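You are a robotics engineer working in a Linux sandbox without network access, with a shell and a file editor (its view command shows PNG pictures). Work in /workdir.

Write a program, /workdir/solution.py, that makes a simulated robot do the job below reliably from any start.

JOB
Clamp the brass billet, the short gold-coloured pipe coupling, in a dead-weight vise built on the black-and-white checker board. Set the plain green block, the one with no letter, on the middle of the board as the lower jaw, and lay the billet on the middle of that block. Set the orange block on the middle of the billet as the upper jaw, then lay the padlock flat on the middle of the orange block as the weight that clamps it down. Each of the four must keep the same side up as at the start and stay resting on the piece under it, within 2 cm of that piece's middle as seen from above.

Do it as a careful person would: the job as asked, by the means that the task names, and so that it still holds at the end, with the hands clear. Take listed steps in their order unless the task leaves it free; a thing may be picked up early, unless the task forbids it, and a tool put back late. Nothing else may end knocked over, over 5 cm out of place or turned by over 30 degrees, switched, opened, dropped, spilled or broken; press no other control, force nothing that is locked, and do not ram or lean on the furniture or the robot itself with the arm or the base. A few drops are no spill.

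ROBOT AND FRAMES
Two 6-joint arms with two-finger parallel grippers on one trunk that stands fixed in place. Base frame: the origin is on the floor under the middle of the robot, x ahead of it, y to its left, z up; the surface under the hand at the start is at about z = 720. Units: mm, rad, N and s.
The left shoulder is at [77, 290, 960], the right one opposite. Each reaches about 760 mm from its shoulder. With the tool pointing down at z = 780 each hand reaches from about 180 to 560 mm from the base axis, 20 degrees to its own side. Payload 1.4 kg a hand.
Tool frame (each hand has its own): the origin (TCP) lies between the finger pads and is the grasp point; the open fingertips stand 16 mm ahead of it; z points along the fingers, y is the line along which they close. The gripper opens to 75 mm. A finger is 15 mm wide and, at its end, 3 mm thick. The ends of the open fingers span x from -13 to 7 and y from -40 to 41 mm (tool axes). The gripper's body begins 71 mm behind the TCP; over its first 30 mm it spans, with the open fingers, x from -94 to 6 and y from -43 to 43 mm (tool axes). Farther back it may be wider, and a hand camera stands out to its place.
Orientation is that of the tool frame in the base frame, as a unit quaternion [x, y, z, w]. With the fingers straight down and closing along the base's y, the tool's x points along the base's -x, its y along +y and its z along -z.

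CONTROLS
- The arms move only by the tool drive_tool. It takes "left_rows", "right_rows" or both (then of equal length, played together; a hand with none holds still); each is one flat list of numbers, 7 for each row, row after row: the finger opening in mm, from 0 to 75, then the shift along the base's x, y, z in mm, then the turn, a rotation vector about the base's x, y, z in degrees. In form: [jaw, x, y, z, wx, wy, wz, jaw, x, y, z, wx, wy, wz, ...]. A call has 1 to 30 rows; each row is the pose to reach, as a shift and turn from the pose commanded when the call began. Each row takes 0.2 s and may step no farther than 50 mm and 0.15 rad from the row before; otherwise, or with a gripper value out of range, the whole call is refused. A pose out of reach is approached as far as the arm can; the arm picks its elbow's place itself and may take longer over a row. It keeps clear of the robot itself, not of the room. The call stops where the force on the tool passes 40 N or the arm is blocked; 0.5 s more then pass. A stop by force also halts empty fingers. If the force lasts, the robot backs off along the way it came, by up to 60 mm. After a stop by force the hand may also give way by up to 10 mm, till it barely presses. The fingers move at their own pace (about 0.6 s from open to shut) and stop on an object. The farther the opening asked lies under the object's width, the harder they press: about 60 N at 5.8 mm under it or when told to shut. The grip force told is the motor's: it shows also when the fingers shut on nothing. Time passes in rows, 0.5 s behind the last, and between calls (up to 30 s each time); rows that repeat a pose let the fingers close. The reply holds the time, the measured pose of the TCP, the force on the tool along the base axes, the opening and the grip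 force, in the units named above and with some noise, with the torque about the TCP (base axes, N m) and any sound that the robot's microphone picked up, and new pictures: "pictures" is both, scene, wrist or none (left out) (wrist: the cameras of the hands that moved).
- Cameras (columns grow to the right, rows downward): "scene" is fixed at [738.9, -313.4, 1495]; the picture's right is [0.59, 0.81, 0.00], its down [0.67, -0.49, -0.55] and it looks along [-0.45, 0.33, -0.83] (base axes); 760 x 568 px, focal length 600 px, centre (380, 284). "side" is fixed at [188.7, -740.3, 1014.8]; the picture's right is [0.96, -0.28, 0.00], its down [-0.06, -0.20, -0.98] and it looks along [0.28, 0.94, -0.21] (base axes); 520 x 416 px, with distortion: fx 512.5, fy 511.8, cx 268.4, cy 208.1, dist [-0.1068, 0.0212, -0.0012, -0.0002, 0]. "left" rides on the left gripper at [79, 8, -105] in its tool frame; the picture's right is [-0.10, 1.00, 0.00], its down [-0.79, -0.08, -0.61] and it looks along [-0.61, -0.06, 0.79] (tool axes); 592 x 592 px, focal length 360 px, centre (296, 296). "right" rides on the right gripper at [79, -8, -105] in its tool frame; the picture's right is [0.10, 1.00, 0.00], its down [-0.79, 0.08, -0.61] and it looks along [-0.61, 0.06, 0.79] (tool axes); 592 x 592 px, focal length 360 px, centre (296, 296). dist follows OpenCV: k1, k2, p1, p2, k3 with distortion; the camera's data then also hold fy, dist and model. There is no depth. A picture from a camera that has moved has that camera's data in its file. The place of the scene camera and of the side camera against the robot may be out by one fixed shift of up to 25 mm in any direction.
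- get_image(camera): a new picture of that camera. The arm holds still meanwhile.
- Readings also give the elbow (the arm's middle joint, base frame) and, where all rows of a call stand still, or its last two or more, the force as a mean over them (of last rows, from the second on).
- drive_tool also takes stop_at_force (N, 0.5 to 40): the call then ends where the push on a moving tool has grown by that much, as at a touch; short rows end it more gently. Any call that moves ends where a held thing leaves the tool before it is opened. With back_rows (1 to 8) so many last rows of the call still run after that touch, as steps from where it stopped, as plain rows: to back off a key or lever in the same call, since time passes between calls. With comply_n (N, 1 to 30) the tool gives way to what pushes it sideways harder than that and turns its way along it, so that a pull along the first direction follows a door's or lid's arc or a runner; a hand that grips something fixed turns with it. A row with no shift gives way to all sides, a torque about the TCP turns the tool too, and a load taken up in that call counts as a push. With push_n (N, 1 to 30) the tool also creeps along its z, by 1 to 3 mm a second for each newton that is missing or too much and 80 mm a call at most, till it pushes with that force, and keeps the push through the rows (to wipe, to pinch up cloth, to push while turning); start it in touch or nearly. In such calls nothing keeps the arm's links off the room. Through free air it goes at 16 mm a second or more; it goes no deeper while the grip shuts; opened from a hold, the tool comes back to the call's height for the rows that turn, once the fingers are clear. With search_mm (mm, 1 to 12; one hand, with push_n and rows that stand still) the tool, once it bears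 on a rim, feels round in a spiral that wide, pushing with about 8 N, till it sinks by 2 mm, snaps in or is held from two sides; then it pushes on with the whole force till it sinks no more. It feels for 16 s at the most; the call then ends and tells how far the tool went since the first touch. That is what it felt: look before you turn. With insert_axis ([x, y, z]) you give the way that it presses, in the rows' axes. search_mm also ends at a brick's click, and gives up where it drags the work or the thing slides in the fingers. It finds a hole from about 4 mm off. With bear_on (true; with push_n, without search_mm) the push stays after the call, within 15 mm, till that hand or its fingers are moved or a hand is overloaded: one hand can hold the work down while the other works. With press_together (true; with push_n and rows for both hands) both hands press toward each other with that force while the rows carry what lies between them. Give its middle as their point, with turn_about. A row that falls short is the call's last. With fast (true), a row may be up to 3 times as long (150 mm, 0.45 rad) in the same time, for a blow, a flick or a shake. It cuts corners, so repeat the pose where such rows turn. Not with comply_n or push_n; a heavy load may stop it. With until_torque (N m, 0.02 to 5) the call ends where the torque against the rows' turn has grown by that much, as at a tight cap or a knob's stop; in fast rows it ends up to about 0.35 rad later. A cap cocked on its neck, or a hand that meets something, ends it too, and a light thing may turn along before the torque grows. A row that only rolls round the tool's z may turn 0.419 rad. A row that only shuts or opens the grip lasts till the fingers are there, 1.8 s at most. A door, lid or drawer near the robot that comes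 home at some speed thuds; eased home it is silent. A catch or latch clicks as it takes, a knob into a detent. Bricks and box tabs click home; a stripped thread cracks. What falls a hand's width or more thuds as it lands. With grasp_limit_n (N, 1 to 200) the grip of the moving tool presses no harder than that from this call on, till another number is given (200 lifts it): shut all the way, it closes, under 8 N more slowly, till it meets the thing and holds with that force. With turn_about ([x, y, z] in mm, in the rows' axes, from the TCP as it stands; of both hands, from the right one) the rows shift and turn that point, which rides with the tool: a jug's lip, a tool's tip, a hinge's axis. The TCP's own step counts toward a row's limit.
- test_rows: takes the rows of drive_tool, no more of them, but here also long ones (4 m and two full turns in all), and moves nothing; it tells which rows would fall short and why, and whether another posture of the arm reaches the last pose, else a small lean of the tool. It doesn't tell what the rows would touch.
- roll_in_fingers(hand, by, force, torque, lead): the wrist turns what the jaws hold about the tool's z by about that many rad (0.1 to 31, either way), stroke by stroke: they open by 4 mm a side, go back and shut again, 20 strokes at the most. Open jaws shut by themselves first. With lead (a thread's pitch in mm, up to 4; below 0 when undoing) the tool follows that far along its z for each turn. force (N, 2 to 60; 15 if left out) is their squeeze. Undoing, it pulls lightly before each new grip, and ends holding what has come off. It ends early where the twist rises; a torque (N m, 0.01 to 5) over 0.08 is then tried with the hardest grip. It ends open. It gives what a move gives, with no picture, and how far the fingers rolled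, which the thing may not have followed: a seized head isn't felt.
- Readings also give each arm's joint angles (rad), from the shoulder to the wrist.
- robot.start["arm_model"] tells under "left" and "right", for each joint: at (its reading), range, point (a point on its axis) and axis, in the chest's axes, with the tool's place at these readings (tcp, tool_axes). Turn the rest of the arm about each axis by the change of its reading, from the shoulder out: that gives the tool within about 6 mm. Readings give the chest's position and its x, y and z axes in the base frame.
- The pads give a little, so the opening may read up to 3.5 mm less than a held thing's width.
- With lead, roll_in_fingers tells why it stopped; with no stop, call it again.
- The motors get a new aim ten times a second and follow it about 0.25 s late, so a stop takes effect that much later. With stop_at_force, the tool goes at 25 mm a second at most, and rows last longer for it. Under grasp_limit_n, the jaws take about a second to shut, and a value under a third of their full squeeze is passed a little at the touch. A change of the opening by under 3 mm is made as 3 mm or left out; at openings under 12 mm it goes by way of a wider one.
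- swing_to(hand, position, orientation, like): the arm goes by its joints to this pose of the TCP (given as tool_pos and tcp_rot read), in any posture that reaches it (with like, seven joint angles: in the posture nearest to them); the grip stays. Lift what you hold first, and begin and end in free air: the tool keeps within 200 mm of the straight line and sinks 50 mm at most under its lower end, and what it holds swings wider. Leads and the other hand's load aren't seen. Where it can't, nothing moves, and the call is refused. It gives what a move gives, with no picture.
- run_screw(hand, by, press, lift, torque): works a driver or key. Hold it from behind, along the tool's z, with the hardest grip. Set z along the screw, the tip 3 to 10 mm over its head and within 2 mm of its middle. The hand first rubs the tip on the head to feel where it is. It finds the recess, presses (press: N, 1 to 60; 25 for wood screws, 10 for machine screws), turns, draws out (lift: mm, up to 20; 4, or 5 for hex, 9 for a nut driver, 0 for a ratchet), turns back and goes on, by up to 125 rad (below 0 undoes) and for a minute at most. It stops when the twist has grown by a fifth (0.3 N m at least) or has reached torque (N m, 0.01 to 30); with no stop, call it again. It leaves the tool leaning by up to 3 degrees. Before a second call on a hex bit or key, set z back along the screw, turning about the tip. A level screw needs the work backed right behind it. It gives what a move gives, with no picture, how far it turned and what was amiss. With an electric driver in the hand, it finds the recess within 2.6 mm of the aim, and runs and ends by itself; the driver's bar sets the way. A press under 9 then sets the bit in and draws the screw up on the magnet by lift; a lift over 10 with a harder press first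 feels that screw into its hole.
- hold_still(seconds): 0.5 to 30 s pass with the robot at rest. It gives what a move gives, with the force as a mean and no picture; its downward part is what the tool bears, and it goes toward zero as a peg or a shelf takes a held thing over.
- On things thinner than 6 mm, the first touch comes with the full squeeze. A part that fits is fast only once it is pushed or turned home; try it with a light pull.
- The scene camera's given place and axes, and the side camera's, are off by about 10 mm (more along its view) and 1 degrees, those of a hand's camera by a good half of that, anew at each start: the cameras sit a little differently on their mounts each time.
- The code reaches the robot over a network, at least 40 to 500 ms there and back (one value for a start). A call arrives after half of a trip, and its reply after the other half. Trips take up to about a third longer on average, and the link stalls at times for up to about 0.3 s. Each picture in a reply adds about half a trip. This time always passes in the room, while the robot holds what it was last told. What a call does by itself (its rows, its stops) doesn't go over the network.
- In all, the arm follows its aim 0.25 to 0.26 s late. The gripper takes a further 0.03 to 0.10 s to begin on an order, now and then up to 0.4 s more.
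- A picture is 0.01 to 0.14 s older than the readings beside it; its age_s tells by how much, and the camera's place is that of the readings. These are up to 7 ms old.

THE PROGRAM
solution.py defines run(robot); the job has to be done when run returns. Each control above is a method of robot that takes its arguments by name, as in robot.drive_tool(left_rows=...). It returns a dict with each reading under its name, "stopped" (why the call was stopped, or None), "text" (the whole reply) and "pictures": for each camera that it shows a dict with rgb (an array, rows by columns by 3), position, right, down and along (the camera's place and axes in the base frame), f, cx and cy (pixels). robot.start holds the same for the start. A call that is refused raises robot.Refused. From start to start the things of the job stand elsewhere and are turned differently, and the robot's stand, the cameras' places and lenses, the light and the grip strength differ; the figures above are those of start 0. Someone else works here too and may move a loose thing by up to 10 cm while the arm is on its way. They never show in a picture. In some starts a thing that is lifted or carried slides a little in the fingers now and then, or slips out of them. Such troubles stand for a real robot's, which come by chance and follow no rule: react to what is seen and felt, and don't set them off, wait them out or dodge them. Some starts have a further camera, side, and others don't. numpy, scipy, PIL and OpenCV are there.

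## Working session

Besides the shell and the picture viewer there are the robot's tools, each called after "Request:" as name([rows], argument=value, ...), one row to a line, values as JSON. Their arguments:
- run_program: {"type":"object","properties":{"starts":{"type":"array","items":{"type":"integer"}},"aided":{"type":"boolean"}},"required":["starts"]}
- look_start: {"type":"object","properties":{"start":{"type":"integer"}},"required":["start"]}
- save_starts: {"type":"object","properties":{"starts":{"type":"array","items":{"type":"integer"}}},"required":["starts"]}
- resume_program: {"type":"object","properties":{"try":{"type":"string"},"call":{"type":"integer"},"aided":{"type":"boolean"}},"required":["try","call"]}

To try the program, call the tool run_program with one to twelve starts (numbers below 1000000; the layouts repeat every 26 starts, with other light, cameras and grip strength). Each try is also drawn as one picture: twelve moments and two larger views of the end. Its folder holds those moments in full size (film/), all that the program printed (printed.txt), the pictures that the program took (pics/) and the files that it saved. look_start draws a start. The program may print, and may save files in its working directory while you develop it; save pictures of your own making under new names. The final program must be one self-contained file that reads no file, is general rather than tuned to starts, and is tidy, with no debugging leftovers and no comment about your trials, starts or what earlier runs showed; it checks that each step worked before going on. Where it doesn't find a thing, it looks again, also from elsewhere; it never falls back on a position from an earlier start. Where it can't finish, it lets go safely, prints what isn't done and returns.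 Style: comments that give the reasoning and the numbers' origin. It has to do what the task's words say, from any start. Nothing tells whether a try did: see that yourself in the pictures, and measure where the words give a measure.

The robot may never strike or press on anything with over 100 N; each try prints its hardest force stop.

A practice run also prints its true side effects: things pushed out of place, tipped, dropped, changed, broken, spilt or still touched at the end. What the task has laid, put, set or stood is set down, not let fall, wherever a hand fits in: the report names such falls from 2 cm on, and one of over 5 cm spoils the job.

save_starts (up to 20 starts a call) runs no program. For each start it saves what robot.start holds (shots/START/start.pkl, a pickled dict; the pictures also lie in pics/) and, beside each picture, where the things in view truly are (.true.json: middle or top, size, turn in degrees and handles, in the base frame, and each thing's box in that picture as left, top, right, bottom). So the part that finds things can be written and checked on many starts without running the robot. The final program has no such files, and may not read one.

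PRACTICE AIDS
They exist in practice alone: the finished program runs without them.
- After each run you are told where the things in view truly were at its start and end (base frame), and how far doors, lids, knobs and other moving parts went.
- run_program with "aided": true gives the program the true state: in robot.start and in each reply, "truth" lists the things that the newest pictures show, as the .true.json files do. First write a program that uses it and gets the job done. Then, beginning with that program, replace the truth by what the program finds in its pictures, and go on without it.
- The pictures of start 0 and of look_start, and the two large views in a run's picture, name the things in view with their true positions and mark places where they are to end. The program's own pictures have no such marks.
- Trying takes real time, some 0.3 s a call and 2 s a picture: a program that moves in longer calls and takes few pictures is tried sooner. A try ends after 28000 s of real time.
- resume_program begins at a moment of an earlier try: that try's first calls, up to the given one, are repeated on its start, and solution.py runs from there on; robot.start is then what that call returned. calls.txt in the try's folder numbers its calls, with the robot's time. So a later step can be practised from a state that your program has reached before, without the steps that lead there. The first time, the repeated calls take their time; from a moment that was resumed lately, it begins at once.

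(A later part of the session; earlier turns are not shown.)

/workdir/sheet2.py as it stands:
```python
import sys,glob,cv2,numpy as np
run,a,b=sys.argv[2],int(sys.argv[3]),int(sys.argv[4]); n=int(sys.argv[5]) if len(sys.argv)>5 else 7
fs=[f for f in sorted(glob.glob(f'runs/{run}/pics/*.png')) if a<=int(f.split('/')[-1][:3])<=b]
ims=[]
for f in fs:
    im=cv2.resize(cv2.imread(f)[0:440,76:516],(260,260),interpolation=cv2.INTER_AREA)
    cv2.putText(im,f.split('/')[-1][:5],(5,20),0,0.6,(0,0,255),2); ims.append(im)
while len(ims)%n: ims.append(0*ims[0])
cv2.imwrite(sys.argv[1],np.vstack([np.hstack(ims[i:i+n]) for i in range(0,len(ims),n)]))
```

View /workdir/viz/s1.png

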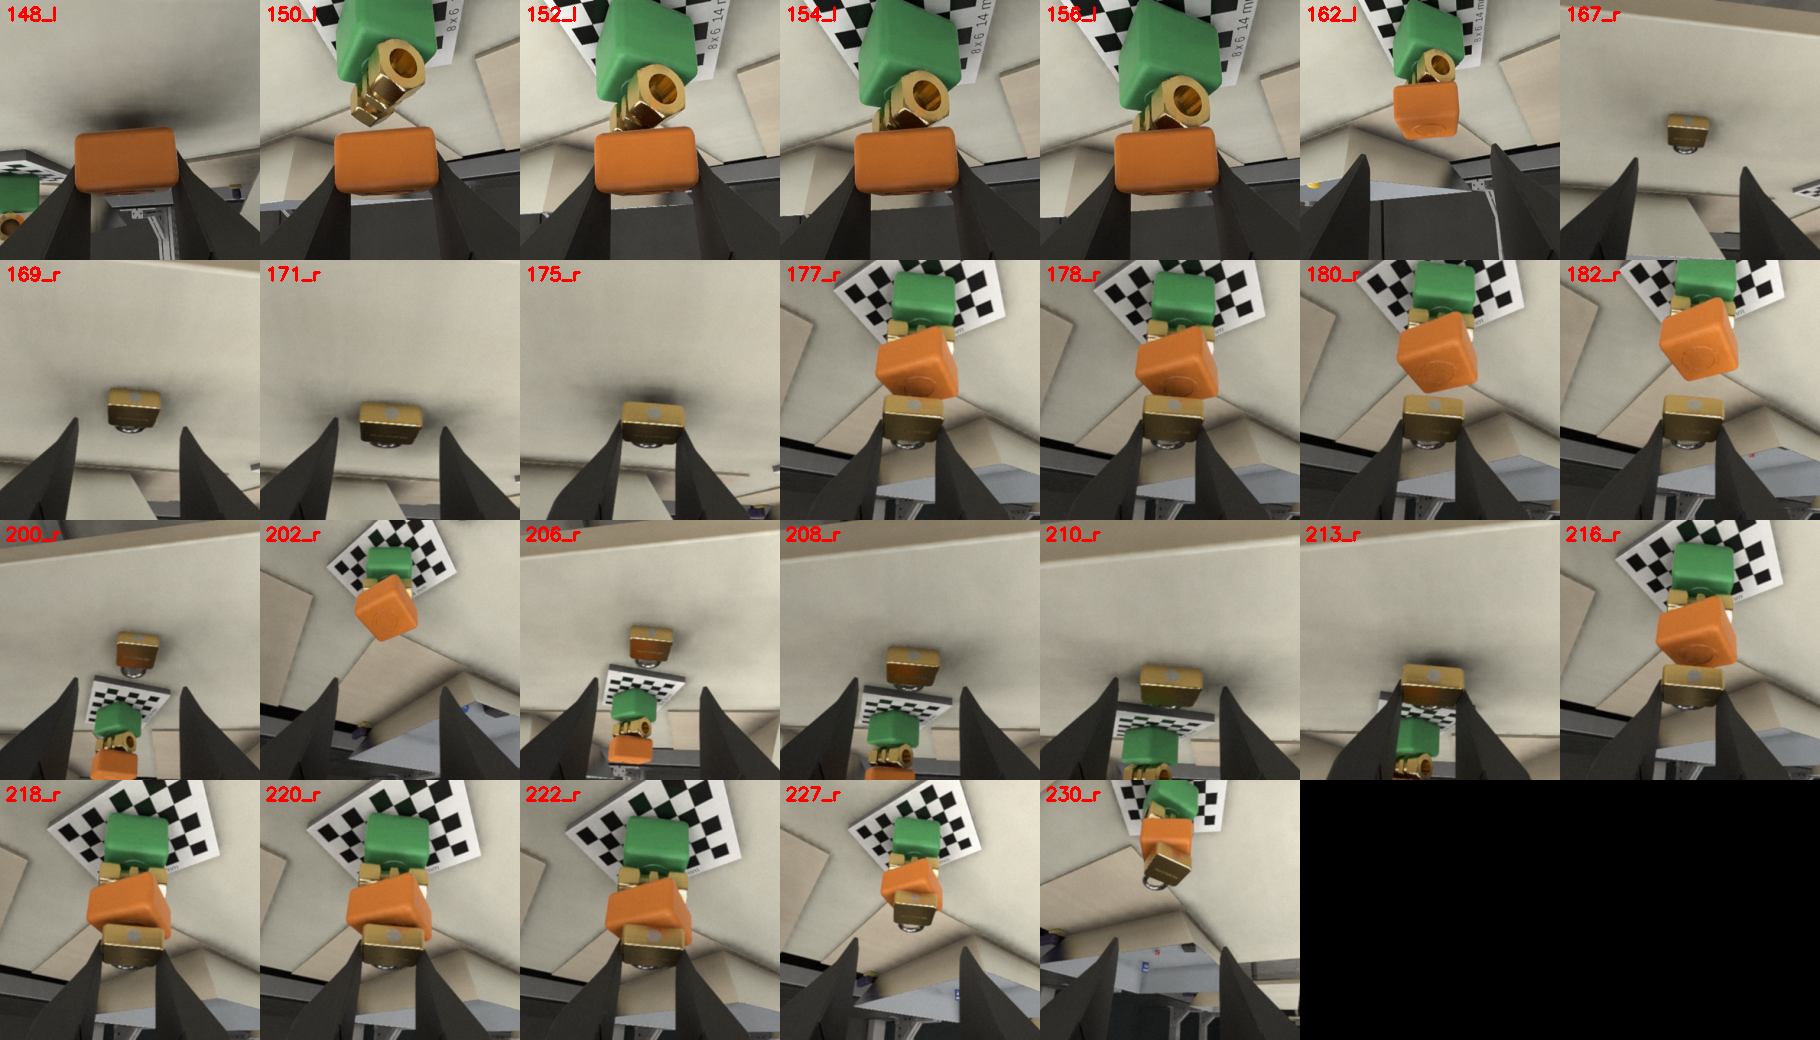

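View /workdir/viz/s2.png

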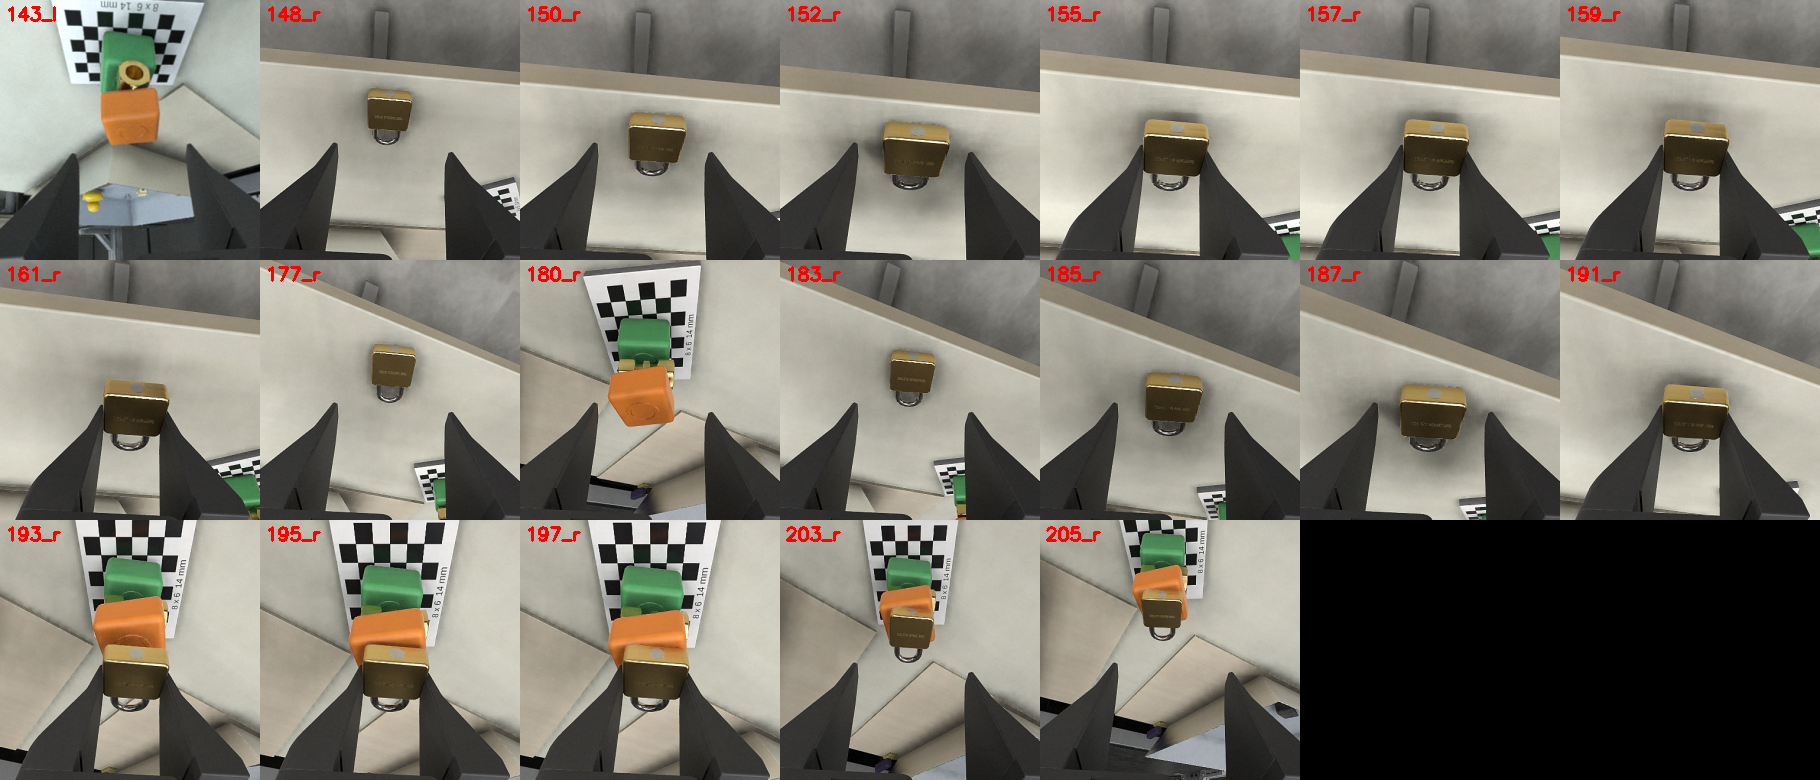

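```bash
cd /workdir && python3 sheet2.py viz/s1.png 022_start129 81 135 6; sed -n 78,100p runs/022_start129/calls.txt | tr '\n' ';'
```

```text
78 189.2 s drive_tool;79 190.2 s drive_tool;80 193.1 s drive_tool;81 194.1 s drive_tool;82 196.3 s drive_tool;83 198.9 s drive_tool;84 200.8 s drive_tool;85 201.8 s drive_tool;86 205.6 s drive_tool;87 207.6 s drive_tool;88 208.6 s drive_tool;89 211.1 s drive_tool;90 212.0 s drive_tool;91 214.7 s drive_tool;92 215.7 s drive_tool;93 218.6 s drive_tool;94 220.4 s drive_tool;95 221.3 s drive_tool;96 225.5 s drive_tool;97 226.5 s drive_tool;98 228.7 s drive_tool;99 229.6 s drive_tool;100 231.3 s drive_tool;
```

View /workdir/viz/s1.png

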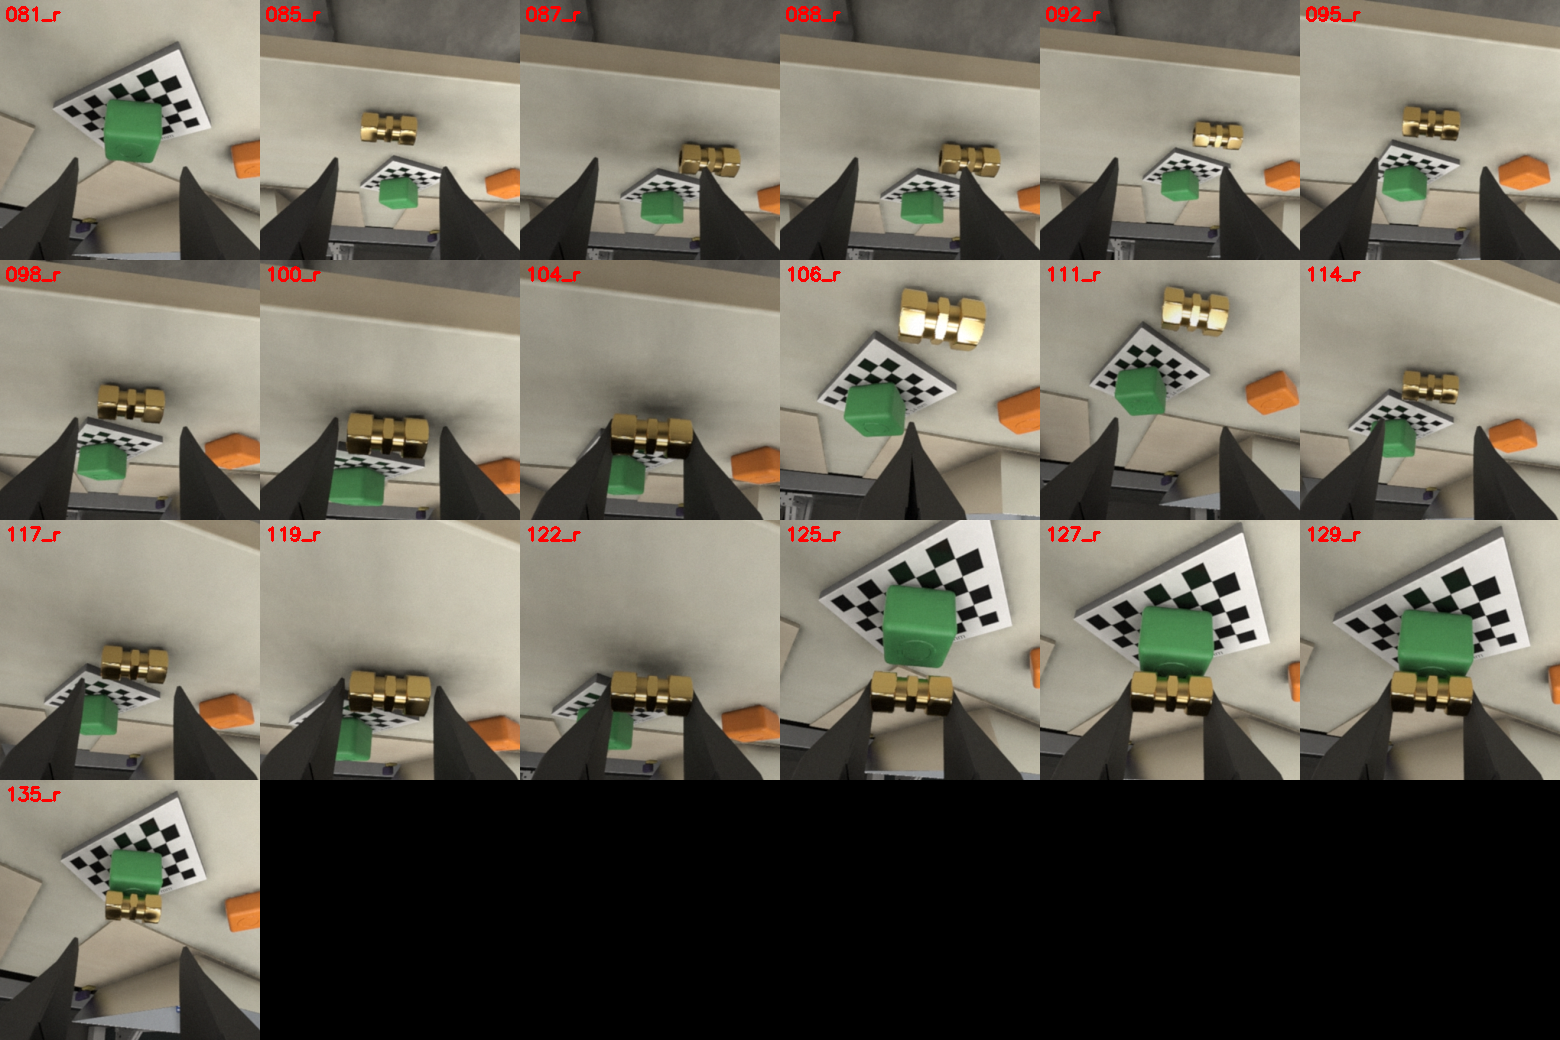

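```bash
cd /workdir && cp solution.py solution_final.py && md5sum solution.py && tail -2 runs/022_start129/calls.txt && cat > solution.py <<'EOF'
def run(robot):
    reply = robot.get_image(camera="scene")
    for thing in reply["truth"]:
        print(thing)
EOF
```

```text
e053db8898ae862e6b78957892419808  solution.py
191 420.3 s drive_tool
192 426.3 s drive_tool
```

Request:
resume_program(try="022_start129", call=192, aided=true)

```text
start 129: the program ran to its end; ended at 427 s after 1 calls; force stops 0; side effects: none; picture: runs/023_start129/film.png
truly, at the start (base frame, mm): toy block middle [410.0, 50.0, 740.0], turned -43.0 degrees; checker board middle [578.0, -46.0, 725.0], turned 158.0 degrees; brass coupling middle [423.0, -79.0, 734.0], turned -90.0 degrees; toy block middle [537.0, 115.0, 735.0], turned 155.0 degrees; padlock middle [480.0, -310.0, 727.0], turned -90.0 degrees
truly, at the end (base frame, mm): toy block middle [576.0, -49.0, 750.0], turned -58.0 degrees; checker board middle [578.0, -46.0, 725.0], turned 158.0 degrees; brass coupling middle [575.0, -51.0, 783.0], turned -58.0 degrees; toy block middle [574.0, -50.0, 812.0], turned 153.0 degrees; padlock middle [583.0, -42.0, 835.0], turned -58.0 degrees
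{'name': 'toy block', 'centre': [576.0, -49.0, 750.0], 'size': [50.0, 50.0, 40.0], 'yaw': -58.0, 'tilt': 0, 'foot_top_z': [730.0, 770.0]}
{'name': 'checker board', 'centre': [578.0, -46.0, 725.0], 'size': [130.0, 100.0, 10.0], 'yaw': 158.0, 'tilt': 0, 'foot_top_z': [720.0, 730.0]}
{'name': 'brass coupling', 'centre': [575.0, -51.0, 783.0], 'size': [52.0, 31.0, 27.0], 'yaw': -58.0, 'tilt': 0, 'foot_top_z': [770.0, 797.0]}
{'name': 'toy block', 'centre': [574.0, -50.0, 812.0], 'size': [50.0, 50.0, 30.0], 'yaw': 153.0, 'tilt': 0, 'foot_top_z': [797.0, 827.0]}
{'name': 'padlock', 'centre': [583.0, -42.0, 835.0], 'size': [40.0, 62.0, 15.0], 'yaw': -58.0, 'tilt': 0, 'foot_top_z': [827.0, 842.0]}
```

```bash
cd /workdir && cp solution_final.py solution.py && md5sum solution.py runs/021_start112/solution.py runs/022_start135/solution.py && python3 - <<'EOF'
import numpy as np
# start: board, green, billet, orange, padlock (true x, y at the end)
E={112:[534,-85,529,-86,529,-88,528,-89,538,-86],113:[517,-128,513,-131,513,-132,511,-133,520,-129],114:[546,-121,542,-122,540,-121,541,-123,549,-121],
115:[545,20,546,16,547,16,547,15,555,20],116:[584,-89,585,-91,586,-91,586,-91,596,-89],117:[567,-80,564,-81,562,-80,563,-81,571,-76],
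118:[596,26,598,29,598,30,595,30,606,25],119:[573,-99,570,-98,569,-99,570,-98,578,-96],120:[618,14,616,11,617,10,617,9,627,16],
121:[512,-116,515,-121,513,-122,511,-119,519,-114],122:[556,-114,554,-111,553,-112,553,-112,563,-109],123:[586,-64,584,-68,583,-69,584,-70,592,-65],
124:[576,-147,576,-147,575,-147,575,-149,584,-146],125:[514,-116,509,-121,509,-121,508,-121,518,-118],126:[617,-99,613,-98,611,-99,611,-102,621,-97],
127:[529,-84,524,-88,524,-89,522,-90,533,-84],128:[501,-31,502,-29,501,-29,500,-28,508,-21],129:[578,-46,576,-49,575,-51,574,-50,583,-42],
130:[597,-53,599,-54,600,-54,601,-54,608,-49],131:[559,-42,558,-44,557,-46,557,-47,564,-41],132:[525,-75,526,-78,525,-75,526,-76,534,-69],
133:[575,-128,572,-126,572,-127,571,-128,582,-127],134:[560,-9,558,-14,555,-15,556,-16,564,-11],135:[500,-116,499,-114,497,-114,497,-115,508,-112]}
d=np.array([np.linalg.norm(np.diff(np.reshape(v,(5,2)),axis=0),axis=1) for v in E.values()])
print(len(d),'largest offsets green, billet, orange, padlock:',d.max(axis=0).round(1))
EOF
grep -l Setback runs/02[12]_start*/printed.txt | wc -l; grep -l -E "has moved|not where it was" runs/02[12]_start*/printed.txt | wc -l; tail -30 solution.py
```

```text
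e053db8898ae862e6b78957892419808  solution.py
e053db8898ae862e6b78957892419808  runs/021_start112/solution.py
e053db8898ae862e6b78957892419808  runs/022_start135/solution.py
24 largest offsets green, billet, orange, padlock: [ 7.1  3.2  3.6 12.5]
8
8
        if self.surveyed:
            self.look()


def run(robot):
    job = Job(robot)
    # A picture that shows nothing useful may also leave a fit or a hull without a solution.
    mishaps = (Trouble, robot.Refused, ValueError, QhullError, cv2.error)
    done, reason, highest, setbacks = False, "too many steps", 0, 0
    for _ in range(120):
        try:
            done = job.step()
        except mishaps as mishap:
            reason, setbacks = str(mishap), setbacks + getattr(mishap, "weight", 1)
            print(f"Setback: {reason}.")
            with contextlib.suppress(*mishaps):
                job.recover()
        if len(job.table.stack) > highest:
            highest, setbacks = len(job.table.stack), 0
        if done or setbacks >= 15:
            break
    with contextlib.suppress(*mishaps):
        if job.held:
            job.set_down(job.spots_near(job.held, job.arm.tool[:3, 3]))
        job.park()
    if done:
        print("The vise stands: green block, billet, orange block, padlock.")
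    else:
        left = [piece.name for piece in PIECES if piece not in job.table.stack]
        print(f"Not done: {', '.join(left) or 'the last check'} ({reason}).")
```

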